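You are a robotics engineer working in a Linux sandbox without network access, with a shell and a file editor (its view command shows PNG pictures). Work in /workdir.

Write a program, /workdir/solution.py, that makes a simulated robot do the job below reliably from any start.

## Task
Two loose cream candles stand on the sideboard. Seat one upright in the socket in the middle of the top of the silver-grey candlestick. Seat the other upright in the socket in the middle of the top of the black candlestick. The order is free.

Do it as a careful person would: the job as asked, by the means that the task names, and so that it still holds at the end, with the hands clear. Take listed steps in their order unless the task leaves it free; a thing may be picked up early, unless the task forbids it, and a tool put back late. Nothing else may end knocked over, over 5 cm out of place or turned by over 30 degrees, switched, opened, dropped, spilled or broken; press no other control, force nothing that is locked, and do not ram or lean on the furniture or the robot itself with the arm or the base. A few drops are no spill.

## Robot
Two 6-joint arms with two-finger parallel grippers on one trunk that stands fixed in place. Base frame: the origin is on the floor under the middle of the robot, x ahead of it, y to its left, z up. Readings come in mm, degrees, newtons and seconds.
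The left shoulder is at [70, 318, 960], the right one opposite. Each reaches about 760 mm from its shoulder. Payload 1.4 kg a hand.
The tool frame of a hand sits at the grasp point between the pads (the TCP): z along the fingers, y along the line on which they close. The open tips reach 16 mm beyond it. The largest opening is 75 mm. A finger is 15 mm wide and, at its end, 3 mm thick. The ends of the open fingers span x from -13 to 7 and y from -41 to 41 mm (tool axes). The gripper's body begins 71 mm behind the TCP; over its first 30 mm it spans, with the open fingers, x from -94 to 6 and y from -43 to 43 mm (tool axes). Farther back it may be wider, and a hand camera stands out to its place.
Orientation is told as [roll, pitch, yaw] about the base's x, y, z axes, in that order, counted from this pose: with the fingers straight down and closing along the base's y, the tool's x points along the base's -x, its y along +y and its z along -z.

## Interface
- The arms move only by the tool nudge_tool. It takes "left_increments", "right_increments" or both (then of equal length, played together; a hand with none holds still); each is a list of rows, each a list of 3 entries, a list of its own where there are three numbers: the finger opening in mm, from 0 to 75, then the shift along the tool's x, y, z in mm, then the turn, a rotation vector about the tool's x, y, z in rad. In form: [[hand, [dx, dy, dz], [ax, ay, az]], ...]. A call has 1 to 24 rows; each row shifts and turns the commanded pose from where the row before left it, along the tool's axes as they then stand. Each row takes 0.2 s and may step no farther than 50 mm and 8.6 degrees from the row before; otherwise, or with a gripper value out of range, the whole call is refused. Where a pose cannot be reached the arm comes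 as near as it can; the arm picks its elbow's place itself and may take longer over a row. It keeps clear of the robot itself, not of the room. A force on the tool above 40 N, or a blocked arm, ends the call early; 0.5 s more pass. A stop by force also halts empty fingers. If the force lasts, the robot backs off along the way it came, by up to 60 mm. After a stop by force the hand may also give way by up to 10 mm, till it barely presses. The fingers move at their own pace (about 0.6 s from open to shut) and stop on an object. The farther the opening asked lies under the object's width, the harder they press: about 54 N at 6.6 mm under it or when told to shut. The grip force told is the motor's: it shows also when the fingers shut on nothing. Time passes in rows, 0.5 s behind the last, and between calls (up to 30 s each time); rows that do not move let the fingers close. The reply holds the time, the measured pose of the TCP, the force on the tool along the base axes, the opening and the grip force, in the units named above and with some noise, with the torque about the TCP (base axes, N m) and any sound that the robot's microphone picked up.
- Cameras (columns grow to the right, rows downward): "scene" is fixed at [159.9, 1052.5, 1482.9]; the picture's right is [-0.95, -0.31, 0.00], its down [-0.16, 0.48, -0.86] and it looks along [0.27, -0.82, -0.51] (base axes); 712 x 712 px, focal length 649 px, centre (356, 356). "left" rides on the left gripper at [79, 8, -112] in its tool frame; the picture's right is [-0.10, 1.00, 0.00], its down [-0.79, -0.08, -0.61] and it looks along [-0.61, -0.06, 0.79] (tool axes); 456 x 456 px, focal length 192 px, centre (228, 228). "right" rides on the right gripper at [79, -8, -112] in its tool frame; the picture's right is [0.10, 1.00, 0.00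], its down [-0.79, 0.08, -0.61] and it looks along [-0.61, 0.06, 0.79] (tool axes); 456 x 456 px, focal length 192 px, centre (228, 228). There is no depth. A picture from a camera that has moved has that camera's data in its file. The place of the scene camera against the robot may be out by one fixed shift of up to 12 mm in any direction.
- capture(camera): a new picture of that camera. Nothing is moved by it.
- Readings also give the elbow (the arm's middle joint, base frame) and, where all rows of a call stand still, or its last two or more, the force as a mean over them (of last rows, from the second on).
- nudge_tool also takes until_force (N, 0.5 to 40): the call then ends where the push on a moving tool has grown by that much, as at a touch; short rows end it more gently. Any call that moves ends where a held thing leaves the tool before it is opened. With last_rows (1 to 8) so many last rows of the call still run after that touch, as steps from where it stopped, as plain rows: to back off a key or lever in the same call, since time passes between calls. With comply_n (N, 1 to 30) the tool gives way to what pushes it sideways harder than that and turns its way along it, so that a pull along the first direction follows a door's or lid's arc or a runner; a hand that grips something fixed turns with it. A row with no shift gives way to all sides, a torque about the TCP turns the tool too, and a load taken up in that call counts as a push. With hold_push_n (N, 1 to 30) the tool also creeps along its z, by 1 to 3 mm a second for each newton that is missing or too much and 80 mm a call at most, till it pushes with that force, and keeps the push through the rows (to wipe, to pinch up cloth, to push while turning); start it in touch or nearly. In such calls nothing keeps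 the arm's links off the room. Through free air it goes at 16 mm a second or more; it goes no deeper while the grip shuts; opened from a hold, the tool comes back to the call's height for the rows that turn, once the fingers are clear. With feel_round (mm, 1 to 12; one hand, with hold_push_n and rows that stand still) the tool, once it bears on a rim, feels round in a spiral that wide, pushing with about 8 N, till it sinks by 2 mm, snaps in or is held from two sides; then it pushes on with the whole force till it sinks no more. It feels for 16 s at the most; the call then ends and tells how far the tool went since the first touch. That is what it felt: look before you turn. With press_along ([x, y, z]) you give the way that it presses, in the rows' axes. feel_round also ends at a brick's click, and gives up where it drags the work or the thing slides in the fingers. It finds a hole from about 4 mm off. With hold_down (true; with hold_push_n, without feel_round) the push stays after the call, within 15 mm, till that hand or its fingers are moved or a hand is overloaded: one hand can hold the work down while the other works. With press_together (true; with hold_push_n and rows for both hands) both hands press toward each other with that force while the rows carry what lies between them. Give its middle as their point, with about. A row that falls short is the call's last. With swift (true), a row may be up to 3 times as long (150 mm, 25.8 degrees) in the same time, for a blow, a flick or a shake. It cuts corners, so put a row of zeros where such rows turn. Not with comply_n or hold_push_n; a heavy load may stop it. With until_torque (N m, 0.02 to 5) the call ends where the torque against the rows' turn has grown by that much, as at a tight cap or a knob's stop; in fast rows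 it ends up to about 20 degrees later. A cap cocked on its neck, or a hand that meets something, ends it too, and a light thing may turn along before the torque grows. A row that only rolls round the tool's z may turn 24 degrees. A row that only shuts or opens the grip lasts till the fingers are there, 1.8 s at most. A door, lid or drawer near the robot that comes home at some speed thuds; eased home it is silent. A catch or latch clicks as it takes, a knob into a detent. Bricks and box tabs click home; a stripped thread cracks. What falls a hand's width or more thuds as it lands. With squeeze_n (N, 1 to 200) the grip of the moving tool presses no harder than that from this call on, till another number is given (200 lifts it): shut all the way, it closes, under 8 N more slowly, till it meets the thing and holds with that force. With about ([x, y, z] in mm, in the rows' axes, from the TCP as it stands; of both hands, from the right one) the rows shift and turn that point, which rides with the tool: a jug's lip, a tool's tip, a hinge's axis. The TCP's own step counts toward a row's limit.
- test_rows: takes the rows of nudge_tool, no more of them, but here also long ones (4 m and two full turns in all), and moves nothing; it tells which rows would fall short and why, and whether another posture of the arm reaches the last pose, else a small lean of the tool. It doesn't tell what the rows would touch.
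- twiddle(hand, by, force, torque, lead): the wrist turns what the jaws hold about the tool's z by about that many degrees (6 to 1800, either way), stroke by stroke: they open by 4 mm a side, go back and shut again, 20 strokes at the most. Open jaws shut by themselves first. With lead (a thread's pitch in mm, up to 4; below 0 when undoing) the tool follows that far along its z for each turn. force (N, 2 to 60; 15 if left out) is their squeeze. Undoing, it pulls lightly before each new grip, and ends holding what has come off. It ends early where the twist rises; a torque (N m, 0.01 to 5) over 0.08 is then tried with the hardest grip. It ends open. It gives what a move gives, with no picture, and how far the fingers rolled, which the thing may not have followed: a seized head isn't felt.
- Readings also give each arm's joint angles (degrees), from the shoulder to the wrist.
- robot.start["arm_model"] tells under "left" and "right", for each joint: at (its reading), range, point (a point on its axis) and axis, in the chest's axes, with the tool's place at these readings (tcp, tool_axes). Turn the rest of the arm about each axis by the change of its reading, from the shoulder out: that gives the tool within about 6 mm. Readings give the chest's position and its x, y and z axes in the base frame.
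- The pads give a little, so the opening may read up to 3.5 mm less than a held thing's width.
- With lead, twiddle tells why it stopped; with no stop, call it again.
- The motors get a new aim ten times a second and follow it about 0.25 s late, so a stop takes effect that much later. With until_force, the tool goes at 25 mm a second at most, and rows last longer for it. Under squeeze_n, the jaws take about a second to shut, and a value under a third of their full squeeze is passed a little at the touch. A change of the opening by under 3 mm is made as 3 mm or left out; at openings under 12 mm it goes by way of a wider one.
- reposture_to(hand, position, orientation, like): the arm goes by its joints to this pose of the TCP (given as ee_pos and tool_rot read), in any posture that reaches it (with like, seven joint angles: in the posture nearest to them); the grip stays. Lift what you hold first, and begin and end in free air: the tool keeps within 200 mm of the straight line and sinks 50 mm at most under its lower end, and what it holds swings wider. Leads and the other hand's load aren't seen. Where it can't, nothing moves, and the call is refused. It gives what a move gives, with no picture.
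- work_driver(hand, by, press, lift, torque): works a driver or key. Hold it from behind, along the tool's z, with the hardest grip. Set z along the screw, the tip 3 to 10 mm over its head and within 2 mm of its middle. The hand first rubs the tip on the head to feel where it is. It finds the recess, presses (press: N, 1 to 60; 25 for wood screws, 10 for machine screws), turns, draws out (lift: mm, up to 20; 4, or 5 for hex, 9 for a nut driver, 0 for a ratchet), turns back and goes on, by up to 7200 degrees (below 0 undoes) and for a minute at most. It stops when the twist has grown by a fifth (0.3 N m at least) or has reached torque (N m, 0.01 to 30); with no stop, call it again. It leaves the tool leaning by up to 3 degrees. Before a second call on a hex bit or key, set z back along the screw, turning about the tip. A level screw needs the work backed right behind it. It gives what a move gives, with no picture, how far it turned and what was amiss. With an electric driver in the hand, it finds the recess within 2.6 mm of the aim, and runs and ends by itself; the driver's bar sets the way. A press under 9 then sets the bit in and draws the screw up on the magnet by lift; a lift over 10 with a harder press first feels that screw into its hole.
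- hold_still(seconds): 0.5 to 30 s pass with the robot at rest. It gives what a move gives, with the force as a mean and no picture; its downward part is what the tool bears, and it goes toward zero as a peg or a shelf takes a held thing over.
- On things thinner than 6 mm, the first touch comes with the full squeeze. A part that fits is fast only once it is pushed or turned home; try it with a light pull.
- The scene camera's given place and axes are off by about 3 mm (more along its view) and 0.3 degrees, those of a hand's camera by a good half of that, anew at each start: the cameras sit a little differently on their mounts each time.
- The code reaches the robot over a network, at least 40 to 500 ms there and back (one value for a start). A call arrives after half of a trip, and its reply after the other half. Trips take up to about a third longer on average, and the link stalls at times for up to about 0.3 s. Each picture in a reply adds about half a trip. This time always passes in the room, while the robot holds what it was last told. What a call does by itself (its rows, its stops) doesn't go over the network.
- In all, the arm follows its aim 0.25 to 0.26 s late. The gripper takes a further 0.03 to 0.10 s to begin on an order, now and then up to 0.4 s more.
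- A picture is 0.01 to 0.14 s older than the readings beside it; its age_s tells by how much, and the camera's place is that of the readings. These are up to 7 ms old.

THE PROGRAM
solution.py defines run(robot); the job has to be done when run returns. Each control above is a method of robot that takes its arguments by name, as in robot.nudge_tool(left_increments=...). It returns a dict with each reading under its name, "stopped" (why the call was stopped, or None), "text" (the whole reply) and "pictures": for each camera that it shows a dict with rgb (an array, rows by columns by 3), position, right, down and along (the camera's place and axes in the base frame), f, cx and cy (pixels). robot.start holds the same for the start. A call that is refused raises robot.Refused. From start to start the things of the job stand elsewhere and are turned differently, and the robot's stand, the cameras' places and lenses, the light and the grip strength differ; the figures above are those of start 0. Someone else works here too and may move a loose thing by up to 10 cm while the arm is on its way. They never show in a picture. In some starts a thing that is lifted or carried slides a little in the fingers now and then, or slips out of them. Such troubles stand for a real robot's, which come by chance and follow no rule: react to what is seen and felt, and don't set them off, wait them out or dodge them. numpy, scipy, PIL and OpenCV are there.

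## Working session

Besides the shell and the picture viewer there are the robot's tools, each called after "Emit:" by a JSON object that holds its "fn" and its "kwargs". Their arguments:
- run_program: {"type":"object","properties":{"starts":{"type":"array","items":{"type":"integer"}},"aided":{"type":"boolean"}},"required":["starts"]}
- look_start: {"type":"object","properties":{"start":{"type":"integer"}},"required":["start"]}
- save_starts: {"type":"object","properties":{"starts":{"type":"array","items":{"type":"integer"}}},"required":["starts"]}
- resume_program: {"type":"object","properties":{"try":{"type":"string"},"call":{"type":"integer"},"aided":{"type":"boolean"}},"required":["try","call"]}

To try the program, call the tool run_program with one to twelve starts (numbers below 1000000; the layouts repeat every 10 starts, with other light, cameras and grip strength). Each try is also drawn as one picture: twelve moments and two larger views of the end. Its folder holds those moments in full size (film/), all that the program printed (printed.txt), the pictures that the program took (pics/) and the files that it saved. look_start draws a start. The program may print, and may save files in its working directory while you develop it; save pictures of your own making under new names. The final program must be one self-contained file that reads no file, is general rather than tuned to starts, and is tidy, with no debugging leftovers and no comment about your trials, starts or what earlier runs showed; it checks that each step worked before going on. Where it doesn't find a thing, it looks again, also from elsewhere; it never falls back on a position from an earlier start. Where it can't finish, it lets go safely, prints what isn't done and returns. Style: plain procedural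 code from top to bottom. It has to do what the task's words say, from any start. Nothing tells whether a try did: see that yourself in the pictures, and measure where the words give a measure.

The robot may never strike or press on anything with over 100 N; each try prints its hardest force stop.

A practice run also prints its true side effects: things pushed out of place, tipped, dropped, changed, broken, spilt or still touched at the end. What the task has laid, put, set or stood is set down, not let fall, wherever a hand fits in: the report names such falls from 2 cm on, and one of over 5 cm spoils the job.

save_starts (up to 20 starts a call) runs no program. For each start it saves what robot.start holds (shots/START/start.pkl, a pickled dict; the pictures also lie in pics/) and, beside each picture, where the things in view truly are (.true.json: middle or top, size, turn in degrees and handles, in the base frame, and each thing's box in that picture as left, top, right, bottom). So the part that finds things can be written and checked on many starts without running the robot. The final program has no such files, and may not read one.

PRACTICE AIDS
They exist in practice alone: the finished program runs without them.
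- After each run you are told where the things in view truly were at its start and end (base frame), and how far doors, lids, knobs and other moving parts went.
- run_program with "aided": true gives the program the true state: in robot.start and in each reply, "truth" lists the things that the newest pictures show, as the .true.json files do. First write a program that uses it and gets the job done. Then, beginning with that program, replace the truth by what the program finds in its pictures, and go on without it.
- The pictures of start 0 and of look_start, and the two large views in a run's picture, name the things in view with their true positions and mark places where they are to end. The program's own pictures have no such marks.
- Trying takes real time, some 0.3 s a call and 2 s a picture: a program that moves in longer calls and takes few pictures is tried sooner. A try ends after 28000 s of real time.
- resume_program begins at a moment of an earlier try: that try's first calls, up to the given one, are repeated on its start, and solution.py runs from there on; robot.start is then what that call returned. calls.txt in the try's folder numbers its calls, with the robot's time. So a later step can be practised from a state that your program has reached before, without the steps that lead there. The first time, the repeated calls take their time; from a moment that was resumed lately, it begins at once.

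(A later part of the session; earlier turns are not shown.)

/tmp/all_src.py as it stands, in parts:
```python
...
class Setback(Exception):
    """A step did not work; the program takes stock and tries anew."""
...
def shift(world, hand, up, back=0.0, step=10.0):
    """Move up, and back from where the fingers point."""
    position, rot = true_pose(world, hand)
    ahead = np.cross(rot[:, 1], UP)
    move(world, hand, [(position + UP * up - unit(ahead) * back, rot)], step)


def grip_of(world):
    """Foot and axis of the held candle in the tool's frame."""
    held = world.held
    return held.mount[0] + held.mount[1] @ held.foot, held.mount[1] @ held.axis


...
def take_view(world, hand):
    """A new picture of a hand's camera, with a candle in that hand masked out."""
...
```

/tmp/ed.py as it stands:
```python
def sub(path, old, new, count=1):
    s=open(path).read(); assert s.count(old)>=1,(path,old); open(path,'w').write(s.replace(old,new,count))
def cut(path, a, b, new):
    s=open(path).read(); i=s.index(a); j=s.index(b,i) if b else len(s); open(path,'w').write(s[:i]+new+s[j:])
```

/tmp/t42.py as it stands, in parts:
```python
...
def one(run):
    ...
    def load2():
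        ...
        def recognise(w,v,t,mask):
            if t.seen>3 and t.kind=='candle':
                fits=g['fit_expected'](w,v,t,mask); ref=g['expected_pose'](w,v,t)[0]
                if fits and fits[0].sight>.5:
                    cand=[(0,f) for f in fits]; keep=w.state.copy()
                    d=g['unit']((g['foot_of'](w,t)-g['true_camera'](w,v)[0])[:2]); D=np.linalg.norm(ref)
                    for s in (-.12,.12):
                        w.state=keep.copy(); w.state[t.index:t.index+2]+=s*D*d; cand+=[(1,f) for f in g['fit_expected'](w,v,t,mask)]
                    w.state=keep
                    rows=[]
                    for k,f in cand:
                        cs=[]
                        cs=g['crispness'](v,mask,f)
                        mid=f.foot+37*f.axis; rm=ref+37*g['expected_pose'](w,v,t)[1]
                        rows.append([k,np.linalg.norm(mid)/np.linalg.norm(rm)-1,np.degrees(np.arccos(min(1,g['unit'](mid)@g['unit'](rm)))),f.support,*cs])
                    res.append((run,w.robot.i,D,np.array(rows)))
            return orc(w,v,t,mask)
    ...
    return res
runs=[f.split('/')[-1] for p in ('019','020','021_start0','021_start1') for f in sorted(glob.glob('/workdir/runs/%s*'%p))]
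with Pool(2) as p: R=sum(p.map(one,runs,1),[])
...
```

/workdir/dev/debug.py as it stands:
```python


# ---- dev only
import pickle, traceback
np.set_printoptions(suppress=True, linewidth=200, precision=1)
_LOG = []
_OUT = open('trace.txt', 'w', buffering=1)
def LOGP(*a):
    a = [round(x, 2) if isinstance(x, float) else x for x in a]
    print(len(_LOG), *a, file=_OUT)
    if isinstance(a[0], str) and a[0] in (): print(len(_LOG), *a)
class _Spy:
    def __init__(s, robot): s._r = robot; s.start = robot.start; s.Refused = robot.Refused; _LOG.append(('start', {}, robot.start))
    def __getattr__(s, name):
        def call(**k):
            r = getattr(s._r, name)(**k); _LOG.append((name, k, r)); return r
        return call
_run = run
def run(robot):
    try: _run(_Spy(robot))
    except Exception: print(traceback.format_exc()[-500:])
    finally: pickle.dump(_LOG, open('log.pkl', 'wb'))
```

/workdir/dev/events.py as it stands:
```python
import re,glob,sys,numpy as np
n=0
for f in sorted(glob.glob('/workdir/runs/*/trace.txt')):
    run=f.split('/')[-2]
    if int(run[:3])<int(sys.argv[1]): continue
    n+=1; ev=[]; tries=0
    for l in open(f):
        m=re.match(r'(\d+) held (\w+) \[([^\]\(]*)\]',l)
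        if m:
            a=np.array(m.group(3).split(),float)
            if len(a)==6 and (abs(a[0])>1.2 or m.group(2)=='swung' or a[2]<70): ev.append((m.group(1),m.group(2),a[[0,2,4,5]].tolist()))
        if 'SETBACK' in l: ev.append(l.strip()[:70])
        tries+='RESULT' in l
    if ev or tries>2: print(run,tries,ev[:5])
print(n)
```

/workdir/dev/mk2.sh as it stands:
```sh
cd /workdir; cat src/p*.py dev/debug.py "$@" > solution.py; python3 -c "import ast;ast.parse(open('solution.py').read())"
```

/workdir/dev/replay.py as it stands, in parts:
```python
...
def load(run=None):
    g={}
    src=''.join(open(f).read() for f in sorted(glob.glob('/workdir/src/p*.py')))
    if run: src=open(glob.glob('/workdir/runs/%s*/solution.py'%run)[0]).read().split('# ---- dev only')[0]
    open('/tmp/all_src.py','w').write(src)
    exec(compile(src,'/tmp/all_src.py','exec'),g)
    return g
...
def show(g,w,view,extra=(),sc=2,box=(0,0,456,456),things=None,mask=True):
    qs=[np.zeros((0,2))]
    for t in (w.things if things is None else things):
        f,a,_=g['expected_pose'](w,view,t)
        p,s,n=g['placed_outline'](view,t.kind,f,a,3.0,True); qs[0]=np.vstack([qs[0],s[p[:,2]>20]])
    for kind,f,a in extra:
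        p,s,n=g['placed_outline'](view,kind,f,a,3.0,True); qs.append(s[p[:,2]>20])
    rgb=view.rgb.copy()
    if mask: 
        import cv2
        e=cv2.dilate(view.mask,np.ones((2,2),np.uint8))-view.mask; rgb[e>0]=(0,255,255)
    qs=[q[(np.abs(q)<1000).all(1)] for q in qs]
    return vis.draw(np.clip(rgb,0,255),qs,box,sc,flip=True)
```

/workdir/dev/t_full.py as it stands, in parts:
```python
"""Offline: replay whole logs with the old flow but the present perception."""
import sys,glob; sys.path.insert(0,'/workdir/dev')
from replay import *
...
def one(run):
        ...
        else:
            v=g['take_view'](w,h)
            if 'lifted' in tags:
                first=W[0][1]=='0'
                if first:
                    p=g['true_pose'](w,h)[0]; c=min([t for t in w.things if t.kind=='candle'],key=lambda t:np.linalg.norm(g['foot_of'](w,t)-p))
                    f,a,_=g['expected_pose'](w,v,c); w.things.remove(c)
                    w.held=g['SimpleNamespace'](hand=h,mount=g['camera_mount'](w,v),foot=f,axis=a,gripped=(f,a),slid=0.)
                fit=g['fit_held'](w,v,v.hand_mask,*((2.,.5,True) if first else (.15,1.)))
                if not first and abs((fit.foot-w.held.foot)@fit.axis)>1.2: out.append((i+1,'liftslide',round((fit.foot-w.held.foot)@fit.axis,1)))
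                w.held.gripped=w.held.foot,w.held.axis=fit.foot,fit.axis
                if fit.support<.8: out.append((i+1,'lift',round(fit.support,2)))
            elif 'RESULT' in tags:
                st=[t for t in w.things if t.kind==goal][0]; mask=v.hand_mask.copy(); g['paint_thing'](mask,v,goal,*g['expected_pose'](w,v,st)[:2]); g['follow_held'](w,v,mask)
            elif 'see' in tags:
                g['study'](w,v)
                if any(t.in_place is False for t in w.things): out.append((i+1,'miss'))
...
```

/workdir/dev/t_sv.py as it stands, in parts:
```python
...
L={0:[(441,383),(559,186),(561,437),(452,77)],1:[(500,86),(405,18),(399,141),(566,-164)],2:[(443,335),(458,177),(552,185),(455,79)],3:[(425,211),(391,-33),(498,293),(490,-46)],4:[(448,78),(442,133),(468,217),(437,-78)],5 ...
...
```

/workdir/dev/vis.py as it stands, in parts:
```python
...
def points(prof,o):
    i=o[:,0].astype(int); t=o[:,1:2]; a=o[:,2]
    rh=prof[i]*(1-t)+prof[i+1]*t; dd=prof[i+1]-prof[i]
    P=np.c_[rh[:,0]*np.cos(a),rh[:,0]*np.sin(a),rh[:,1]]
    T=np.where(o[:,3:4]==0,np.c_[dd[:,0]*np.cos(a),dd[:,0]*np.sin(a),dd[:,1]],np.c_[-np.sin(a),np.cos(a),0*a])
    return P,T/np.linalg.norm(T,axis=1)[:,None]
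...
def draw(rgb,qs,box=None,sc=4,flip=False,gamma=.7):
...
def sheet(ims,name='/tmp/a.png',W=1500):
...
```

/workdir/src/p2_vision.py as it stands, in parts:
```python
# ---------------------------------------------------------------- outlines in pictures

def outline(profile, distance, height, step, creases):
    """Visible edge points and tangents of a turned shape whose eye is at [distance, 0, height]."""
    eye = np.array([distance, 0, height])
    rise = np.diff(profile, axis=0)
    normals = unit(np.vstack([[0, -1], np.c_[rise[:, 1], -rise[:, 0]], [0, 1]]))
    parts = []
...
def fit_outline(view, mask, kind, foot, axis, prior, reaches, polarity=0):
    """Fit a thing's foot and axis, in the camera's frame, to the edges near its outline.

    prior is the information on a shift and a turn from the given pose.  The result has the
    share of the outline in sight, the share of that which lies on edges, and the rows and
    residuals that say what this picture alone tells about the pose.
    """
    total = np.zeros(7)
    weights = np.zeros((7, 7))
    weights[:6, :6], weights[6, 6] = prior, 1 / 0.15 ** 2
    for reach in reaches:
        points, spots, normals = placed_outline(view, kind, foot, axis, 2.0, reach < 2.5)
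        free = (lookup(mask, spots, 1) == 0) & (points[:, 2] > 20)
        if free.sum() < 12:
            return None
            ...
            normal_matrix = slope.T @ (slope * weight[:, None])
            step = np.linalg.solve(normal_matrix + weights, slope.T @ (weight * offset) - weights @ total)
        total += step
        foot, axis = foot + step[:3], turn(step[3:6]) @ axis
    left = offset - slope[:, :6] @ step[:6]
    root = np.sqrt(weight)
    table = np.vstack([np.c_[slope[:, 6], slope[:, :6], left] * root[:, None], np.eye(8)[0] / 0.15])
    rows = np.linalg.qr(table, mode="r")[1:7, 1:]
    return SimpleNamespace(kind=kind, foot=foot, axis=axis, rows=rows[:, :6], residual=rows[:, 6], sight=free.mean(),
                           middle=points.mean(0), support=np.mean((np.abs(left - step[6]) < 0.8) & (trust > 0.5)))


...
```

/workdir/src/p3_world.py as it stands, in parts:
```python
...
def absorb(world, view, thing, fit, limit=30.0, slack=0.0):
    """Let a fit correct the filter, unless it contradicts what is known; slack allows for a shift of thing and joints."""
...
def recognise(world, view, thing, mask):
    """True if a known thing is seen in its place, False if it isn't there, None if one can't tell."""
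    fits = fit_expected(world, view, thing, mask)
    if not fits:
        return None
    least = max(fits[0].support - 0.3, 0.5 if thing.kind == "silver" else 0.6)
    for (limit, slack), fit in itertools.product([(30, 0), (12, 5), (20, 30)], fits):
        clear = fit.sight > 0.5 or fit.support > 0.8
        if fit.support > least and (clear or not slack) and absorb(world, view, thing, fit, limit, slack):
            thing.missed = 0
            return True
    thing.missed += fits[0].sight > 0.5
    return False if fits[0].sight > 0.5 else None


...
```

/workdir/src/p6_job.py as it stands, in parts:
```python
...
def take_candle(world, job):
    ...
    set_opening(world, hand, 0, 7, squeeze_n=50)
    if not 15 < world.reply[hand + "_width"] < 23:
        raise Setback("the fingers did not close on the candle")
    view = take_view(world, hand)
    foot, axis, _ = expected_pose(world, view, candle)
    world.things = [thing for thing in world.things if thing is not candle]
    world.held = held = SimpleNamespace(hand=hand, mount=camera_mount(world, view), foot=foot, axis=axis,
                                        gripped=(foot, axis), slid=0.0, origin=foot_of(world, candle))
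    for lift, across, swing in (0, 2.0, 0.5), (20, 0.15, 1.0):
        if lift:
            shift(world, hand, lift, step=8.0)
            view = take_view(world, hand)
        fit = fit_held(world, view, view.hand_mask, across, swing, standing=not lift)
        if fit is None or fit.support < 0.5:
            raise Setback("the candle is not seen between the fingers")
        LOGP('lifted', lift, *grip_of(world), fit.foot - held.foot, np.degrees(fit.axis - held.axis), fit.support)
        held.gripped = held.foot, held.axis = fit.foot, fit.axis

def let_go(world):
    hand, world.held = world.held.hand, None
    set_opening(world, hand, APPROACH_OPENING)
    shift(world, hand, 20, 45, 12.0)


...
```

View /tmp/a.png

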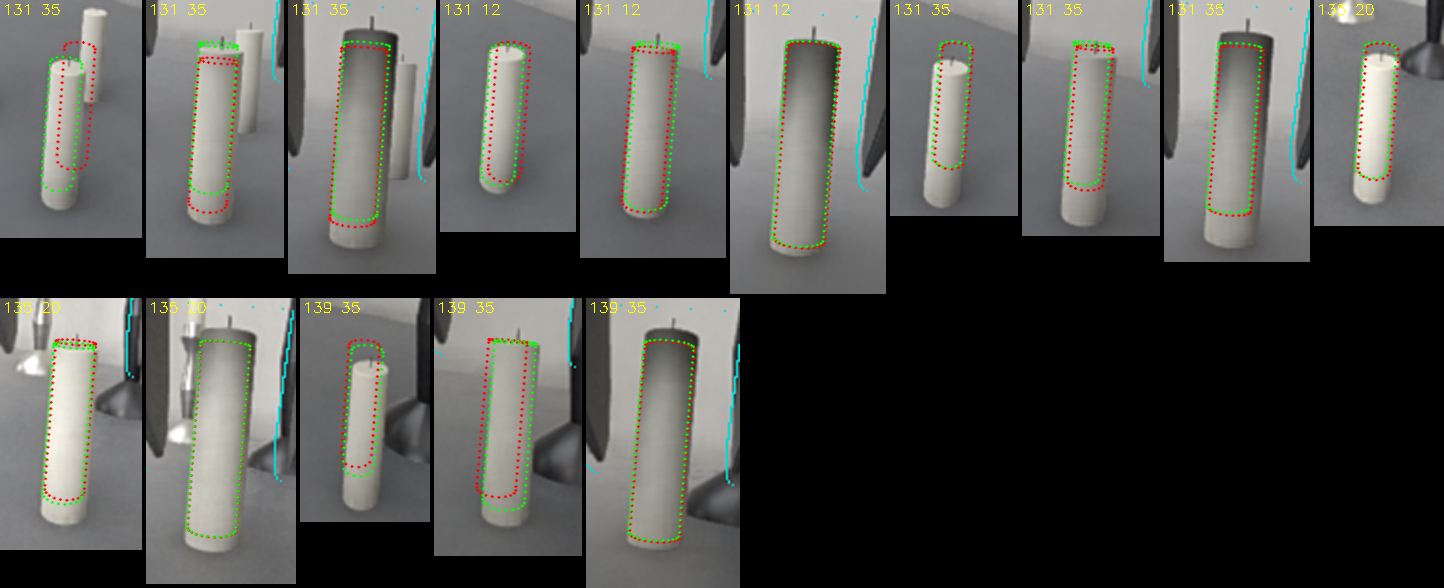

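```bash
cd /workdir && export OMP_NUM_THREADS=1 && python3 - <<'E'
exec(open('/tmp/ed.py').read())
p='src/p2_vision.py'
sub(p,'''    return SimpleNamespace(kind=kind, foot=foot, axis=axis, rows=rows[:, :6], residual=rows[:, 6], sight=free.mean(),
                           middle=points.mean(0), support=np.mean((np.abs(left - step[6]) < 0.8) & (trust > 0.5)))
''','''    on_edge = (np.abs(left - step[6]) < 0.8) & (trust > 0.5)
    at_foot = (points - foot + step[:3]) @ axis < 0.3
    return SimpleNamespace(kind=kind, foot=foot, axis=axis, rows=rows[:, :6], residual=rows[:, 6], sight=free.mean(),
                           middle=points.mean(0), support=on_edge.mean(),
                           footing=np.median((contrast * on_edge)[at_foot]) if at_foot.sum() > 2 else np.inf)
''')
sub('/tmp/t42.py',"cs=g['crispness'](v,mask,f)","cs=[f.footing,v.grain]")
sub('/tmp/t42.py',"for s in (-.12,.12):","for s in (-.12,.06,.12):")
sub('/tmp/t42.py',"('019','020',","('014','018_start10[0-46-9]','019','020',")
E
python3 /tmp/t42.py; cat > /tmp/t43.py <<'E'
import pickle,numpy as np
np.set_printoptions(suppress=True,precision=1,linewidth=200)
R=pickle.load(open('/tmp/cands.pkl','rb'))
for lo,hi in ((0,200),(200,330),(330,500),(500,1000)):
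    G=[];B=[];N=[];M=[]
    for run,i,dist,a in R:
        if not lo<dist<hi: continue
        good=(np.abs(a[:,1])<.025)&(a[:,0]==0)&(a[:,3]>.6); bad=(np.abs(a[:,1])>.05)&(a[:,3]>.6)&np.isfinite(a[:,4])
        if good.any(): G.append(a[good,4].max()); N.append((run[-3:],i))
        B+=list(a[bad,4]); M+=[(run[-3:],i,round(x,2)) for x in a[bad,1].tolist()]
    G=np.minimum(G,99); B=np.array(B)
    print(lo,hi,len(G),'good',np.percentile(G,[0,1,2,5,10,50]),len(B),'bad',np.percentile(B,[50,70,80,90,95,99,100]))
    print('   ',[(N[k],round(float(G[k]),1)) for k in np.argsort(G)[:5]]); print('   ',[(M[k],round(float(B[k]),1)) for k in np.argsort(-B)[:5]])
E
python3 /tmp/t43.py
```

```text
0 200 193 good [12.4 13.2 14.  18.  19.  30.5] 868 bad [ 3.5 17.9 27.7 34.7 40.2 49.4 55. ]
    [(('137', 29), 12.4), (('135', 28), 13.2), (('137', 27), 13.2), (('rt1', 27), 13.9), (('115', 28), 14.1)]
    [(('138', 27, 0.09), 55.0), (('108', 27, 0.12), 53.6), (('111', 27, 0.14), 52.7), (('108', 27, 0.06), 52.1), (('104', 79, 0.12), 50.7)]
200 330 166 good [ 7.6  9.5 11.3 15.6 18.6 35.4] 815 bad [ 1.2  3.5  4.7  6.5 10.5 43.9 56.7]
    [(('rt1', 25), 7.6), (('106', 29), 9.2), (('106', 27), 9.7), (('104', 25), 10.8), (('131', 25), 12.6)]
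    [(('118', 23, 0.07), 56.7), (('112', 61, 0.07), 56.6), (('102', 64, 0.07), 55.6), (('112', 24, 0.06), 54.4), (('135', 61, 0.08), 48.5)]
330 500 175 good [ 0.   0.   4.   9.4 11.6 28.7] 742 bad [ 3.6  6.4  7.9  9.9 11.8 16.1 35.4]
    [(('t71', 18), 0.0), (('t71', 23), 0.0), (('111', 23), 0.0), (('rt1', 55), 2.1), (('rt1', 18), 6.0)]
    [(('103', 20, 0.05), 35.4), (('133', 14, 0.05), 34.5), (('108', 27, 0.12), 21.3), (('108', 27, 0.06), 21.0), (('138', 27, -0.12), 20.4)]
500 1000 177 good [ 3.2 10.1 11.6 15.4 17.1 26.7] 879 bad [ 7.  10.7 12.7 16.3 20.1 33.1 75.9]
    [(('rt0', 43), 3.2), (('116', 20), 10.0), (('t67', 16), 10.1), (('117', 14), 11.5), (('136', 20), 11.7)]
    [(('137', 20, 0.32), 75.9), (('137', 20, 0.12), 70.2), (('t67', 20, 0.12), 66.9), (('t67', 20, 0.12), 66.9), (('t77', 20, 0.3), 66.3)]
```

```bash
cd /workdir && export OMP_NUM_THREADS=1 && python3 - <<'E'
exec(open('/tmp/ed.py').read())
p='src/p3_world.py'
cut(p,'    least = max(fits[0].support - 0.3','            thing.missed = 0','''    good = [fit for fit in fits if fit.support > max(fits[0].support - 0.3, 0.5 if thing.kind == "silver" else 0.6)]
    if thing.kind == "candle" and np.linalg.norm(fits[0].foot) < 350:
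        good = [fit for fit in good if fit.footing > max(6, 0.3 * max(other.footing for other in good if other.footing < np.inf or other is fit))]
    for (limit, slack), fit in itertools.product([(30, 0), (12, 5), (20, 30)], good):
        if (not slack or fit.sight > 0.5 or fit.support > 0.8) and absorb(world, view, thing, fit, limit, slack):
''')
sub(p,"fit.footing > max(6, 0.3 * max(other.footing for other in good if other.footing < np.inf or other is fit))]","fit.footing > 6]")
E
python3 dev/t_moved.py 020 019 | awk 'NR<4 || /candle/';  python3 dev/t_full.py 018 019 020 021
```

```text
candle 48 noticed [ 0  0  0 31 44] max err [ 2.8  3.5  4.  12.9  3.8]
silver 24 noticed [ 0  0  0  8 20] max err [1.8 3.  1.8 2.7 1.3]
black 24 noticed [ 0  0  0  4 13] max err [1.6 2.3 3.6 1.8 1.1]
020_start131 candle [2.  2.3 0.7 0.3 0.6]
020_start131 candle [ 2.8  0.8  1.7 -1.  -1. ]
020_start133 candle [ 2.   0.2  0.2 -1.  -1. ]
020_start135 candle [ 1.9  0.5  0.4 -1.  -1. ]
020_start135 candle [ 1.   0.4  0.4 12.9 -1. ]
020_start136 candle [ 1.7  0.1  0.1 -1.  -1. ]
020_start137 candle [ 0.8  1.6  1.4 -1.  -1. ]
020_start138 candle [ 2.2  0.5  0.4 -1.  -1. ]
020_start139 candle [ 1.7  1.6  1.7 -1.  -1. ]
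020_start140 candle [ 1.8  3.5  1.4 -1.  -1. ]
020_start141 candle [ 1.1  1.   4.  -1.  -1. ]
020_start141 candle [ 0.5  1.9  3.8 -1.   3.8]
019_start111 candle [ 1.9  2.   0.1 -1.  -1. ]
019_start111 candle [ 1.6  0.4  1.  -1.  -1. ]
019_start113 candle [ 2.   0.8  0.6 -1.  -1. ]
019_start114 candle [ 2.   1.   1.1  1.1 -1. ]
019_start115 candle [ 2.1  0.6  0.7  0.7 -1. ]
019_start116 candle [ 1.7  0.2  0.2  0.1 -1. ]
019_start117 candle [ 1.5  2.8  0.3  0.4 -1. ]
019_start119 candle [ 1.5  1.5  1.5  1.6 -1. ]
018_start107 [(99, 'swung', [0.5, 79.5, 1.0, 4.0, 100.0])]
020_start130 [(71, 'liftslide', (-2.2))]
020_start135 [(69, 'lift', (0.76))]
020_start137 [(31, 'lift', (0.65))]
021_start3 [(53, 'lift', (0.76))]
021_start7 [(9, 'jump', 'candle', 1, 6), (56, 'lift', (0.73))]
271 surprise [ 1.35  4.33 11.41 12.56] rim residual rms [0.08 0.18 0.29]
```

```bash
cd /workdir && export OMP_NUM_THREADS=1 && cat > /tmp/t45.py <<'E'
import sys; sys.path.insert(0,'/workdir/dev')
from replay import *
import t_full, cv2
ims=[]
for arg in sys.argv[1:]:
    run,calls=arg.split(':'); calls=[int(c) for c in calls.split(',')]
    old=t_full.load
    def load2():
        g=old(); of=g['fit_held']
        def fit_held(w,v,mask,*a):
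            f=of(w,v,mask,*a); n=w.robot.i
            if n in calls and a[1]<3:
                print(run,n,a,'sup %.2f footing %.1f'%(f.support,f.footing),f.foot-w.held.foot,w.held.mount[0]+w.held.mount[1]@f.foot)
                S=[g['placed_outline'](v,'candle',*x,4.,True)[1] for x in [(w.held.foot,w.held.axis),(f.foot,f.axis)]]
                rgb=v.rgb.copy(); ed=cv2.dilate(mask,np.ones((2,2),np.uint8))-mask; rgb[ed>0]=(0,200,200)
                a=np.vstack(S); box=np.r_[a.min(0)-8,a.max(0)+8]
                im=vis.draw(np.clip(rgb,0,255),S,box,4,flip=True).copy(); cv2.putText(im,'%s %d'%(run[9:],n),(2,14),0,.5,(255,255,0),1); ims.append(im)
            return f
        g['fit_held']=fit_held
        return g
    t_full.load=load2; t_full.one(run); t_full.load=old
vis.sheet(ims)
E
python3 /tmp/t45.py 020_start137:29,31,33 020_start135:67,69,71 020_start130:69,71,73 021_start3:53,55 021_start7:56,58; grep -E "lifted|held" runs/020_start13[057]/trace.txt | cut -c1-150 | grep -A4 -E ":(29|67|69) lifted" | head -30
```

```text
020_start137 31 (2.0, 0.5, True) sup 0.65 footing 14.2 [ 0.6 -0.1  0.2] [36.1  0.5 24.1]
020_start137 33 (0.15, 1.0) sup 0.82 footing 19.6 [-0.1 -0.1  0.1] [36.1  0.4 24.2]
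020_start135 67 (2.0, 0.5, True) sup 0.92 footing 46.2 [-0.9  0.1 -1.1] [32.1  0.7 25.1]
020_start135 69 (0.15, 1.0) sup 0.76 footing 54.7 [-0.3 -0.1  0.5] [31.8  0.4 25.5]
020_start135 71 (0.1, 0.2) sup 0.90 footing 29.8 [-0.3 -0.1  0. ] [32.  -0.3 25.8]
020_start130 69 (2.0, 0.5, True) sup 0.94 footing 35.7 [-1.3  0.8  0.7] [33.9  0.4 25.7]
020_start130 71 (0.15, 1.0) sup 1.00 footing 44.5 [-0.5 -2.2  0.8] [35.2  0.  27.6]
020_start130 73 (0.1, 0.2) sup 1.00 footing 82.4 [-0.  -0.1  0. ] [35.2 -0.2 28. ]
021_start3 53 (2.0, 0.5, True) sup 0.76 footing 24.4 [-0.6  0.2  0.2] [33.9 -1.9 26.8]
021_start3 55 (0.15, 1.0) sup 0.87 footing 31.1 [ 0.1 -0.1  0.3] [33.8 -1.8 27.1]
021_start7 56 (2.0, 0.5, True) sup 0.73 footing 18.2 [-2.1  0.1  0.7] [34.7 -1.1 22.5]
021_start7 58 (0.15, 1.0) sup 0.95 footing 23.5 [ 0.  -0.1  0. ] [34.8 -1.  22.6]
runs/020_start130/trace.txt:69 lifted 0 [34.9  1.2 25.9] [-0.8  0.  -0.6] [-1.3  0.8  0.8] [-1.5  0.1 -0.1] 0.94
runs/020_start130/trace.txt:71 lifted 20 [34.  -0.2 26. ] [-0.8 -0.  -0.6] [-0.5 -2.2  0.8] [-0.  -0.  -0.9] 1.0
runs/020_start130/trace.txt:73 held slid [ -0.1   0.1 100.   -0.1   0.6 100. ]
runs/020_start130/trace.txt:75 held slid [  0.1   0.1 100.    0.1   1.1  95.8]
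runs/020_start130/trace.txt:78 held slid [-0.1  0.1 94.4 -0.   0.7 98.6]
--
runs/020_start135/trace.txt:67 lifted 0 [31.6  1.7 26.1] [-0.8  0.  -0.6] [-0.9  0.1 -1.1] [-1.8 -0.2 -0.3] 0.92
runs/020_start135/trace.txt:69 lifted 20 [32.1  0.7 25.1] [-0.8 -0.  -0.6] [-0.3 -0.1  0.5] [-0.1 -0.  -0.6] 0.76
runs/020_start135/trace.txt:71 held slid [-0.   0.1 89.9 -0.   0.5 88.6]
runs/020_start135/trace.txt:73 held slid [-0.2  0.1 87.  -0.2  1.2 94.6]
runs/020_start135/trace.txt:76 held slid [ 0.   0.1 88.5 -0.   1.7 97.3]
runs/020_start135/trace.txt:78 held slid [ 0.   0.  88.5 -0.1  1.6 97.3]
```

View /tmp/a.png

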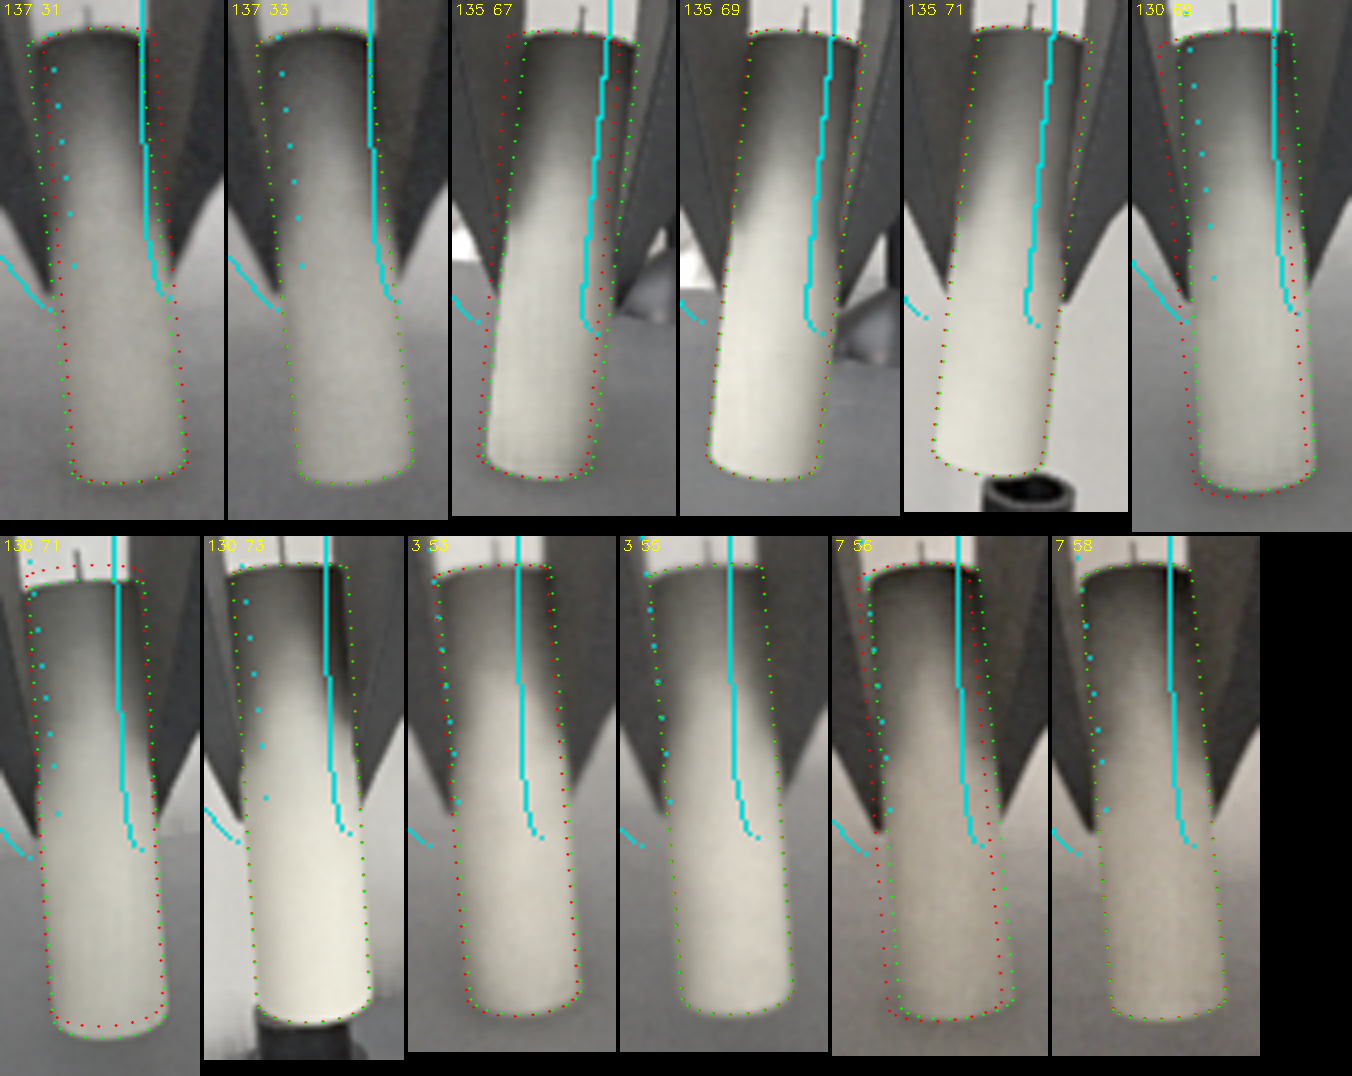

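```bash
cd /workdir && export OMP_NUM_THREADS=1 && python3 - <<'E'
exec(open('/tmp/ed.py').read())
p='src/p6_job.py'
cut(p,'    for lift, across, swing in','def let_go','''    fit = fit_held(world, view, view.hand_mask, 2.0, 0.5, standing=True)
    if fit is None or fit.support < 0.5 or fit.footing < LEAST_FOOTING:
        let_go(world)
        raise Setback("the candle is not seen between the fingers")
    LOGP('lifted', 0, *grip_of(world), fit.foot - held.foot, np.degrees(fit.axis - held.axis), fit.support)
    held.gripped = held.foot, held.axis = fit.foot, fit.axis
    shift(world, hand, 20, step=8.0)
    view = take_view(world, hand)
    fit = fit_held(world, view, view.hand_mask, 0.15, 1.0)
    LOGP('lifted', 20, *grip_of(world), fit.foot - held.foot, np.degrees(fit.axis - held.axis), fit.support)
    if fit is not None and fit.support > 0.5:
        held.gripped = held.foot, held.axis = fit.foot, fit.axis


''')
sub('src/p3_world.py','fit.footing > 6]','fit.footing > LEAST_FOOTING]')
sub('src/p2_vision.py','''# ---------------------------------------------------------------- outlines in pictures

''','''# ---------------------------------------------------------------- outlines in pictures

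# The soft shading on a candle can pass for its sides, but has less contrast than this where its foot should be.
LEAST_FOOTING = 6.0


''')
sub('src/p2_vision.py','''    share of the outline in sight, the share of that which lies on edges, and the rows and
    residuals that say what this picture alone tells about the pose.
''','''    share of the outline in sight, the share of that which lies on edges, the contrast at the
    foot, and the rows and residuals that say what this picture alone tells about the pose.
''')
E
cat > /tmp/t46.py <<'E'
import glob,pickle,numpy as np,re,sys
sys.path.insert(0,'/workdir/dev')
from t_sv import L
n=0
for f in sorted(glob.glob('/workdir/runs/*/log.pkl')):
    run=f.split('/')[-2]; lay=L[int(run.split('start')[1])%10]
    try: log=pickle.load(open(f,'rb'))
    except Exception: continue
    for name,k,r in log:
        if name=='nudge_tool' and 'squeeze_n' in k:
            h='left' if 'left_increments' in k else 'right'; p=np.array(r[h+'_ee_pos'][:2]); d=min(np.linalg.norm(p-q) for q in lay[:2]); n+=1
            if d>24: print(run,h,round(d),p,r[h+'_width'])
print(n)
E
python3 /tmp/t46.py; python3 dev/events.py 8 | cut -c1-220
```

```text
008_start40 5 ['134 SETBACK the candle did not go in', '224 SETBACK the candle did not go in', '286 SETBACK the candle did not go in', '353 SETBACK the candle did not go in']
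008_start41 4 ['92 SETBACK the candle did not go in', '178 SETBACK the candle did not go in', '262 SETBACK the candle did not go in', '342 SETBACK the candle did not go in']
008_start42 5 ['137 SETBACK the candle did not go in', '195 SETBACK the candle did not go in', '259 SETBACK the candle did not go in', '331 SETBACK the candle did not go in']
008_start43 5 ['79 SETBACK the candle did not go in', '135 SETBACK the candle did not go in', '192 SETBACK the candle did not go in', '247 SETBACK the candle did not go in', '304 SETBACK the candle did not go in']
008_start44 5 ['78 SETBACK the candle did not go in', '136 SETBACK the candle did not go in', '192 SETBACK the candle did not go in', '248 SETBACK the candle did not go in', '299 SETBACK the candle did not go in']
008_start45 5 ['105 SETBACK the candle did not go in', '166 SETBACK the candle did not go in', '228 SETBACK the candle did not go in', '293 SETBACK the candle did not go in', '356 SETBACK the candle did not go in']
008_start46 5 ['81 SETBACK the candle did not go in', '142 SETBACK the candle did not go in', '201 SETBACK the candle did not go in', '261 SETBACK the candle did not go in']
008_start47 3 ['102 SETBACK the candle did not go in', '170 SETBACK the candle did not go in', '224 SETBACK the left hand did not get where it was sent', '285 SETBACK the left hand did not get where it was sent', '392 SE
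008_start48 0 ['33 SETBACK the candlestick is not where it was', '92 SETBACK the left hand did not get where it was sent', '105 SETBACK the candlestick is not where it was', '118 SETBACK the candlestick is not where it w
008_start49 4 ['140 SETBACK the candle did not go in', '225 SETBACK the candle did not go in']
013_start65 3 ['88 SETBACK the candlestick is not where it was']
013_start67 1 ['68 SETBACK the candlestick is not where it was', '81 SETBACK the candlestick is not where it was', '94 SETBACK the candlestick is not where it was', '107 SETBACK the candlestick is not where it was']
013_start68 0 ['35 SETBACK the candlestick is not where it was', '48 SETBACK the candlestick is not where it was', '61 SETBACK the candlestick is not where it was', '74 SETBACK the candlestick is not where it was', '87 S
014_start68 5 []
014_start78 9 ['109 SETBACK the candle did not go into the silver-grey candlestick']
016_start87 0 ['27 SETBACK the candle is not where it was', '226 SETBACK the candle is not seen between the fingers', ('248', 'slid', [-0.0, 39.3, 4.7, 40.2]), ('250', 'slid', [-0.0, 38.2, 1.2, 59.1]), ('254', 'slid', [0
018_start100 3 [('36', 'swung', [-0.0, 58.2, 0.4, 90.4]), ('57', 'swung', [0.2, 71.8, 6.0, 100.0]), ('111', 'swung', [0.5, 53.2, 5.7, 84.2])]
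018_start101 2 [('54', 'swung', [0.1, 69.1, 3.5, 97.2])]
018_start102 2 [('37', 'swung', [-0.2, 33.3, 1.2, 97.0]), ('95', 'swung', [0.2, 74.5, 0.8, 100.0])]
018_start103 2 [('33', 'swung', [0.0, 63.2, 1.4, 89.6]), ('54', 'swung', [0.6, 45.1, 8.2, 71.4]), ('93', 'swung', [0.3, 51.2, 1.8, 100.0])]
018_start104 3 [('51', 'swung', [0.3, 64.3, 2.3, 100.0]), ('57', 'swung', [0.3, 67.3, 2.3, 97.0]), ('110', 'swung', [-0.1, 64.4, 1.9, 100.0])]
018_start105 0 ["1 SETBACK a pose is out of the arm's reach", "1 SETBACK a pose is out of the arm's reach", "1 SETBACK a pose is out of the arm's reach", "1 SETBACK a pose is out of the arm's reach", "1 SETBACK a pose is
018_start106 2 [('35', 'slid', [0.3, 54.5, 0.4, 77.9]), ('56', 'slid', [0.5, 55.3, 2.1, 80.0]), ('93', 'slid', [0.6, 60.4, 1.2, 52.4])]
018_start109 2 [('54', 'slid', [0.6, 57.9, 2.6, 82.6])]
019_start113 9 [('91', 'swung', [13.3, 88.6, 8.4, 90.0]), ('95', 'swung', [-12.7, 83.0, 11.4, 90.7]), ('97', 'slid', [-1.9, 91.5, 1.4, 91.5]), ('111', 'swung', [15.9, 86.1, 14.7, 89.5]), ('115', 'swung', [0.0, 69.5, 14.5
019_start117 2 [('54', 'swung', [-0.0, 87.5, 7.7, 96.3]), '81 SETBACK the black candlestick is not where it was']
019_start118 3 []
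020_start135 3 []
020_start138 3 []
021_start0 2 ['24 SETBACK the candle is not where it was', '85 SETBACK the candle is not where it was']
021_start1 2 ['33 SETBACK the black candlestick is not where it was']
021_start2 2 [('38', 'swung', [0.2, 100.0, 0.5, 100.0]), '44 SETBACK the candle did not go into the silver-grey candlestick']
021_start3 2 ['23 SETBACK the candle is not where it was']
021_start4 2 ['35 SETBACK the black candlestick is not where it was']
021_start5 4 []
021_start6 2 ['35 SETBACK the candle slipped out of the left hand', '131 SETBACK the silver-grey candlestick is not where it was']
021_start7 2 ['28 SETBACK the candle is not where it was', '103 SETBACK the black candlestick is not where it was']
021_start8 4 [('38', 'swung', [0.2, 96.8, 0.4, 96.8]), '44 SETBACK the candle did not go into the silver-grey candlestick']
021_start9 0 ['35 SETBACK induced', '57 SETBACK induced', '79 SETBACK induced', '101 SETBACK induced', ('105', 'swung', [-0.0, 97.2, 0.1, 98.6])]
102Traceback (most recent call last):
  File "/tmp/t46.py", line 9, in <module>
    for name,k,r in log:
        ^^^^^^^^
ValueError: not enough values to unpack (expected 3, got 2)
```

```bash
cd /workdir && export OMP_NUM_THREADS=1 && sed -i 's/    for name,k,r in log:/    for name,k,r in [e for e in log if len(e)==3]:/' /tmp/t46.py && python3 /tmp/t46.py; cp -r src bak/src_022; sh dev/mk2.sh
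```

```text
021_start6 left 86 [438.3 272.7] 18.6
176
```

Emit:
{"fn": "run_program", "kwargs": {"starts": [1142,2243,3344,4445,5546,6647,7748,8849,9950,10051,11157,12258]}}

```text
start 1142: the program ran to its end; ended at 146 s after 103 calls; force stops 0; side effects: none; picture: runs/022_start1142/film.png
truly, at the start (base frame, mm): candle middle [443.0, 335.0, 917.0], turned 113.0 degrees; candlestick middle [552.0, 185.0, 948.0], turned -166.0 degrees; candle middle [458.0, 177.0, 917.0], turned -99.0 degrees; candlestick middle [455.0, 79.0, 973.0], turned 100.0 degrees; potted orchid middle [561.0, -295.0, 1053.0], turned -90.0 degrees; sideboard top drawer middle [513.0, -200.0, 651.0], slid to 0.0 (shut 0.0, open 300.0); round ornament middle [550.0, 750.0, 965.0], turned -90.0 degrees; candlestick middle [520.0, -600.0, 938.0], turned -90.0 degrees; candle middle [520.0, -600.0, 1017.0], turned -90.0 degrees
truly, at the end (base frame, mm): candle middle [552.0, 185.0, 1038.0], turned 98.0 degrees; candlestick middle [552.0, 185.0, 948.0], turned -166.0 degrees; candle middle [456.0, 79.0, 1088.0], turned -110.0 degrees; candlestick middle [455.0, 79.0, 973.0], turned 100.0 degrees; potted orchid middle [561.0, -295.0, 1053.0], turned -90.0 degrees; candle middle [520.0, -600.0, 1017.0], turned -90.0 degrees
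truly, parts that move: sideboard top drawer slides from 0 (shut) to 300 (open) mm: 0 at the start, 0 to 0 on the way, 0 at the end

start 2243: the program ran to its end; ended at 154 s after 102 calls; force stops 0; side effects: none; picture: runs/022_start2243/film.png
truly, at the start (base frame, mm): candle middle [425.0, 211.0, 917.0], turned 6.0 degrees; candlestick middle [498.0, 293.0, 948.0], turned 96.0 degrees; candle middle [391.0, -33.0, 917.0], turned -146.0 degrees; candlestick middle [490.0, -46.0, 973.0], turned 139.0 degrees; potted orchid middle [463.0, -426.0, 1053.0], turned -90.0 degrees; sideboard top drawer middle [513.0, -250.0, 651.0], slid to 0.0 (shut 0.0, open 300.0); candlestick middle [520.0, -650.0, 938.0], turned -90.0 degrees
truly, at the end (base frame, mm): candle middle [499.0, 293.0, 1038.0], turned 20.0 degrees; candlestick middle [498.0, 293.0, 948.0], turned 96.0 degrees; candle middle [490.0, -45.0, 1088.0], turned -155.0 degrees; candlestick middle [490.0, -46.0, 973.0], turned 139.0 degrees; potted orchid middle [463.0, -426.0, 1053.0], turned -90.0 degrees
truly, parts that move: sideboard top drawer slides from 0 (shut) to 300 (open) mm: 0 at the start, 0 to 0 on the way, 0 at the end

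start 3344: the program ran to its end; ended at 135 s after 98 calls; force stops 0; side effects: none; picture: runs/022_start3344/film.png
truly, at the start (base frame, mm): candle middle [448.0, 78.0, 917.0], turned -63.0 degrees; candlestick middle [468.0, 217.0, 948.0], turned 30.0 degrees; candle middle [442.0, 133.0, 917.0], turned -33.0 degrees; candlestick middle [437.0, -78.0, 973.0], turned 116.0 degrees; potted orchid middle [561.0, -348.0, 1053.0], turned -90.0 degrees; sideboard top drawer middle [513.0, -300.0, 651.0], slid to 0.0 (shut 0.0, open 300.0); round ornament middle [550.0, 650.0, 965.0], turned -90.0 degrees
truly, at the end (base frame, mm): candle middle [468.0, 217.0, 1038.0], turned -51.0 degrees; candlestick middle [468.0, 217.0, 948.0], turned 30.0 degrees; candle middle [438.0, -78.0, 1088.0], turned -86.0 degrees; candlestick middle [437.0, -78.0, 973.0], turned 116.0 degrees; potted orchid middle [561.0, -348.0, 1053.0], turned -90.0 degrees
truly, parts that move: sideboard top drawer slides from 0 (shut) to 300 (open) mm: 0 at the start, 0 to 0 on the way, 0 at the end

start 4445: the program ran to its end; ended at 134 s after 117 calls; force stops 0; side effects: none; picture: runs/022_start4445/film.png
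truly, at the start (base frame, mm): candle middle [414.0, 108.0, 917.0], turned -14.0 degrees; candlestick middle [617.0, 29.0, 948.0], turned 177.0 degrees; candle middle [355.0, -163.0, 917.0], turned 145.0 degrees; candlestick middle [536.0, -126.0, 973.0], turned -124.0 degrees; potted orchid middle [511.0, -514.0, 1053.0], turned -90.0 degrees; candle middle [470.0, -700.0, 1017.0], turned -90.0 degrees; candlestick middle [470.0, -700.0, 938.0], turned -90.0 degrees; round ornament middle [500.0, 650.0, 965.0], turned -90.0 degrees
truly, at the end (base frame, mm): candle middle [617.0, 30.0, 1038.0], turned -9.0 degrees; candlestick middle [617.0, 29.0, 948.0], turned 177.0 degrees; candle middle [537.0, -126.0, 1088.0], turned 135.0 degrees; candlestick middle [536.0, -126.0, 973.0], turned -124.0 degrees; potted orchid middle [511.0, -514.0, 1053.0], turned -90.0 degrees
truly, parts that move: sideboard top drawer slides from 0 (shut) to 300 (open) mm: 0 at the start, 0 to 0 on the way, 0 at the end

start 5546: the program ran to its end; ended at 118 s after 96 calls; force stops 0; side effects: none; picture: runs/022_start5546/film.png
truly, at the start (base frame, mm): candle middle [420.0, 189.0, 917.0], turned 64.0 degrees; candlestick middle [512.0, 270.0, 948.0], turned -47.0 degrees; candle middle [484.0, 52.0, 917.0], turned 137.0 degrees; candlestick middle [519.0, -62.0, 973.0], turned 138.0 degrees; potted orchid middle [561.0, -363.0, 1053.0], turned -90.0 degrees; sideboard top drawer middle [513.0, -250.0, 651.0], slid to 0.0 (shut 0.0, open 300.0); candlestick middle [520.0, -650.0, 938.0], turned -90.0 degrees; candle middle [520.0, -650.0, 1017.0], turned -90.0 degrees
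truly, at the end (base frame, mm): candle middle [513.0, 270.0, 1038.0], turned 77.0 degrees; candlestick middle [512.0, 270.0, 948.0], turned -47.0 degrees; candle middle [520.0, -62.0, 1088.0], turned 135.0 degrees; candlestick middle [519.0, -62.0, 973.0], turned 138.0 degrees; potted orchid middle [561.0, -363.0, 1053.0], turned -90.0 degrees; candle middle [520.0, -650.0, 1017.0], turned -90.0 degrees
truly, parts that move: sideboard top drawer slides from 0 (shut) to 300 (open) mm: 0 at the start, 0 to 0 on the way, 0 at the end

start 6647: the program ran to its end; ended at 154 s after 102 calls; force stops 0; side effects: none; picture: runs/022_start6647/film.png
truly, at the start (base frame, mm): candle middle [619.0, 291.0, 917.0], turned -53.0 degrees; candlestick middle [664.0, 382.0, 948.0], turned -39.0 degrees; candle middle [549.0, 28.0, 917.0], turned 89.0 degrees; candlestick middle [635.0, -39.0, 973.0], turned -72.0 degrees; potted orchid middle [611.0, -333.0, 1053.0], turned -90.0 degrees; sideboard top drawer middle [563.0, -300.0, 651.0], slid to 0.0 (shut 0.0, open 300.0)
truly, at the end (base frame, mm): candle middle [664.0, 382.0, 1038.0], turned -45.0 degrees; candlestick middle [664.0, 382.0, 948.0], turned -39.0 degrees; candle middle [635.0, -39.0, 1088.0], turned 80.0 degrees; candlestick middle [635.0, -39.0, 973.0], turned -72.0 degrees; potted orchid middle [611.0, -333.0, 1053.0], turned -90.0 degrees
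truly, parts that move: sideboard top drawer slides from 0 (shut) to 300 (open) mm: 0 at the start, 0 to 0 on the way, 0 at the end

start 7748: the program ran to its end; ended at 150 s after 96 calls; force stops 0; side effects: none; picture: runs/022_start7748/film.png
truly, at the start (base frame, mm): candle middle [360.0, 42.0, 917.0], turned 174.0 degrees; candlestick middle [706.0, 200.0, 948.0], turned 62.0 degrees; candle middle [453.0, -223.0, 917.0], turned 27.0 degrees; candlestick middle [535.0, -106.0, 973.0], turned 95.0 degrees; potted orchid middle [561.0, -468.0, 1053.0], turned -90.0 degrees; sideboard top drawer middle [513.0, -250.0, 651.0], slid to 0.0 (shut 0.0, open 300.0)
truly, at the end (base frame, mm): candle middle [706.0, 201.0, 1038.0], turned -155.0 degrees; candlestick middle [706.0, 200.0, 948.0], turned 62.0 degrees; candle middle [535.0, -106.0, 1088.0], turned 38.0 degrees; candlestick middle [535.0, -106.0, 973.0], turned 95.0 degrees; potted orchid middle [561.0, -468.0, 1053.0], turned -90.0 degrees
truly, parts that move: sideboard top drawer slides from 0 (shut) to 300 (open) mm: 0 at the start, 0 to 0 on the way, 0 at the end

start 8849: the program ran to its end; ended at 117 s after 100 calls; force stops 0; side effects: none; picture: runs/022_start8849/film.png
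truly, at the start (base frame, mm): candle middle [504.0, 58.0, 917.0], turned 168.0 degrees; candlestick middle [533.0, 288.0, 948.0], turned -42.0 degrees; candle middle [464.0, -31.0, 917.0], turned -161.0 degrees; candlestick middle [545.0, -40.0, 973.0], turned 45.0 degrees; potted orchid middle [513.0, -426.0, 1053.0], turned -90.0 degrees; sideboard top drawer middle [513.0, -250.0, 651.0], slid to 0.0 (shut 0.0, open 300.0); candlestick middle [520.0, -650.0, 938.0], turned -90.0 degrees; candle middle [520.0, -650.0, 1017.0], turned -90.0 degrees
truly, at the end (base frame, mm): candle middle [533.0, 288.0, 1038.0], turned -157.0 degrees; candlestick middle [533.0, 288.0, 948.0], turned -42.0 degrees; candle middle [545.0, -40.0, 1088.0], turned -159.0 degrees; candlestick middle [545.0, -40.0, 973.0], turned 45.0 degrees; potted orchid middle [513.0, -426.0, 1053.0], turned -90.0 degrees; candle middle [520.0, -650.0, 1017.0], turned -90.0 degrees
truly, parts that move: sideboard top drawer slides from 0 (shut) to 300 (open) mm: 0 at the start, 0 to 0 on the way, 0 at the end

start 9950: the program ran to its end; ended at 161 s after 105 calls; force stops 0; side effects: none; picture: runs/022_start9950/film.png
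truly, at the start (base frame, mm): candle middle [441.0, 383.0, 917.0], turned -172.0 degrees; candlestick middle [561.0, 437.0, 948.0], turned -1.0 degrees; candle middle [559.0, 186.0, 917.0], turned -32.0 degrees; candlestick middle [452.0, 77.0, 973.0], turned 82.0 degrees; potted orchid middle [561.0, -270.0, 1053.0], turned -90.0 degrees; sideboard top drawer middle [513.0, -250.0, 651.0], slid to 0.0 (shut 0.0, open 300.0); round ornament middle [550.0, 700.0, 965.0], turned -90.0 degrees; candlestick middle [520.0, -650.0, 938.0], turned -90.0 degrees; candle middle [520.0, -650.0, 1017.0], turned -90.0 degrees
truly, at the end (base frame, mm): candle middle [561.0, 437.0, 1038.0], turned -170.0 degrees; candlestick middle [561.0, 437.0, 948.0], turned -1.0 degrees; candle middle [452.0, 78.0, 1088.0], turned -53.0 degrees; candlestick middle [452.0, 77.0, 973.0], turned 82.0 degrees; potted orchid middle [561.0, -270.0, 1053.0], turned -90.0 degrees; candle middle [520.0, -650.0, 1017.0], turned -90.0 degrees
truly, parts that move: sideboard top drawer slides from 0 (shut) to 300 (open) mm: 0 at the start, 0 to 0 on the way, 0 at the end

start 10051: the program ran to its end; ended at 159 s after 100 calls; force stops 0; side effects: none; picture: runs/022_start10051/film.png
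truly, at the start (base frame, mm): candle middle [500.0, 86.0, 917.0], turned -108.0 degrees; candlestick middle [399.0, 141.0, 948.0], turned 63.0 degrees; candle middle [405.0, 18.0, 917.0], turned 63.0 degrees; candlestick middle [566.0, -164.0, 973.0], turned -140.0 degrees; potted orchid middle [462.0, -426.0, 1053.0], turned -90.0 degrees; sideboard top drawer middle [513.0, -250.0, 651.0], slid to 0.0 (shut 0.0, open 300.0); candlestick middle [520.0, -650.0, 938.0], turned -90.0 degrees; candle middle [520.0, -650.0, 1017.0], turned -90.0 degrees
truly, at the end (base frame, mm): candle middle [399.0, 141.0, 1038.0], turned -107.0 degrees; candlestick middle [399.0, 141.0, 948.0], turned 63.0 degrees; candle middle [567.0, -164.0, 1088.0], turned 35.0 degrees; candlestick middle [566.0, -164.0, 973.0], turned -140.0 degrees; potted orchid middle [462.0, -426.0, 1053.0], turned -90.0 degrees; candle middle [520.0, -650.0, 1017.0], turned -90.0 degrees
truly, parts that move: sideboard top drawer slides from 0 (shut) to 300 (open) mm: 0 at the start, 0 to 0 on the way, 0 at the end

start 11157: the program ran to its end; ended at 131 s after 104 calls; force stops 0; side effects: none; picture: runs/022_start11157/film.png
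truly, at the start (base frame, mm): candle middle [619.0, 291.0, 917.0], turned -53.0 degrees; candlestick middle [664.0, 382.0, 948.0], turned -39.0 degrees; candle middle [549.0, 28.0, 917.0], turned 89.0 degrees; candlestick middle [635.0, -39.0, 973.0], turned -72.0 degrees; potted orchid middle [611.0, -333.0, 1053.0], turned -90.0 degrees; sideboard top drawer middle [563.0, -300.0, 651.0], slid to 0.0 (shut 0.0, open 300.0)
truly, at the end (base frame, mm): candle middle [663.0, 382.0, 1038.0], turned -44.0 degrees; candlestick middle [664.0, 382.0, 948.0], turned -39.0 degrees; candle middle [635.0, -39.0, 1088.0], turned 79.0 degrees; candlestick middle [635.0, -39.0, 973.0], turned -72.0 degrees; potted orchid middle [611.0, -333.0, 1053.0], turned -90.0 degrees
truly, parts that move: sideboard top drawer slides from 0 (shut) to 300 (open) mm: 0 at the start, 0 to 0 on the way, 0 at the end

start 12258: the program ran to its end; ended at 137 s after 115 calls; force stops 0; side effects: none; picture: runs/022_start12258/film.png
truly, at the start (base frame, mm): candle middle [360.0, 42.0, 917.0], turned 174.0 degrees; candlestick middle [706.0, 200.0, 948.0], turned 62.0 degrees; candle middle [453.0, -223.0, 917.0], turned 27.0 degrees; candlestick middle [535.0, -106.0, 973.0], turned 95.0 degrees; potted orchid middle [561.0, -468.0, 1053.0], turned -90.0 degrees; sideboard top drawer middle [513.0, -250.0, 651.0], slid to 0.0 (shut 0.0, open 300.0); candlestick middle [520.0, -650.0, 938.0], turned -90.0 degrees; candle middle [520.0, -650.0, 1017.0], turned -90.0 degrees
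truly, at the end (base frame, mm): candle middle [705.0, 200.0, 1038.0], turned -165.0 degrees; candlestick middle [706.0, 200.0, 948.0], turned 62.0 degrees; candle middle [536.0, -106.0, 1088.0], turned 46.0 degrees; candlestick middle [535.0, -106.0, 973.0], turned 95.0 degrees; potted orchid middle [561.0, -468.0, 1053.0], turned -90.0 degrees; candle middle [520.0, -650.0, 1017.0], turned -90.0 degrees
truly, parts that move: sideboard top drawer slides from 0 (shut) to 300 (open) mm: 0 at the start, 0 to 0 on the way, 0 at the end
```

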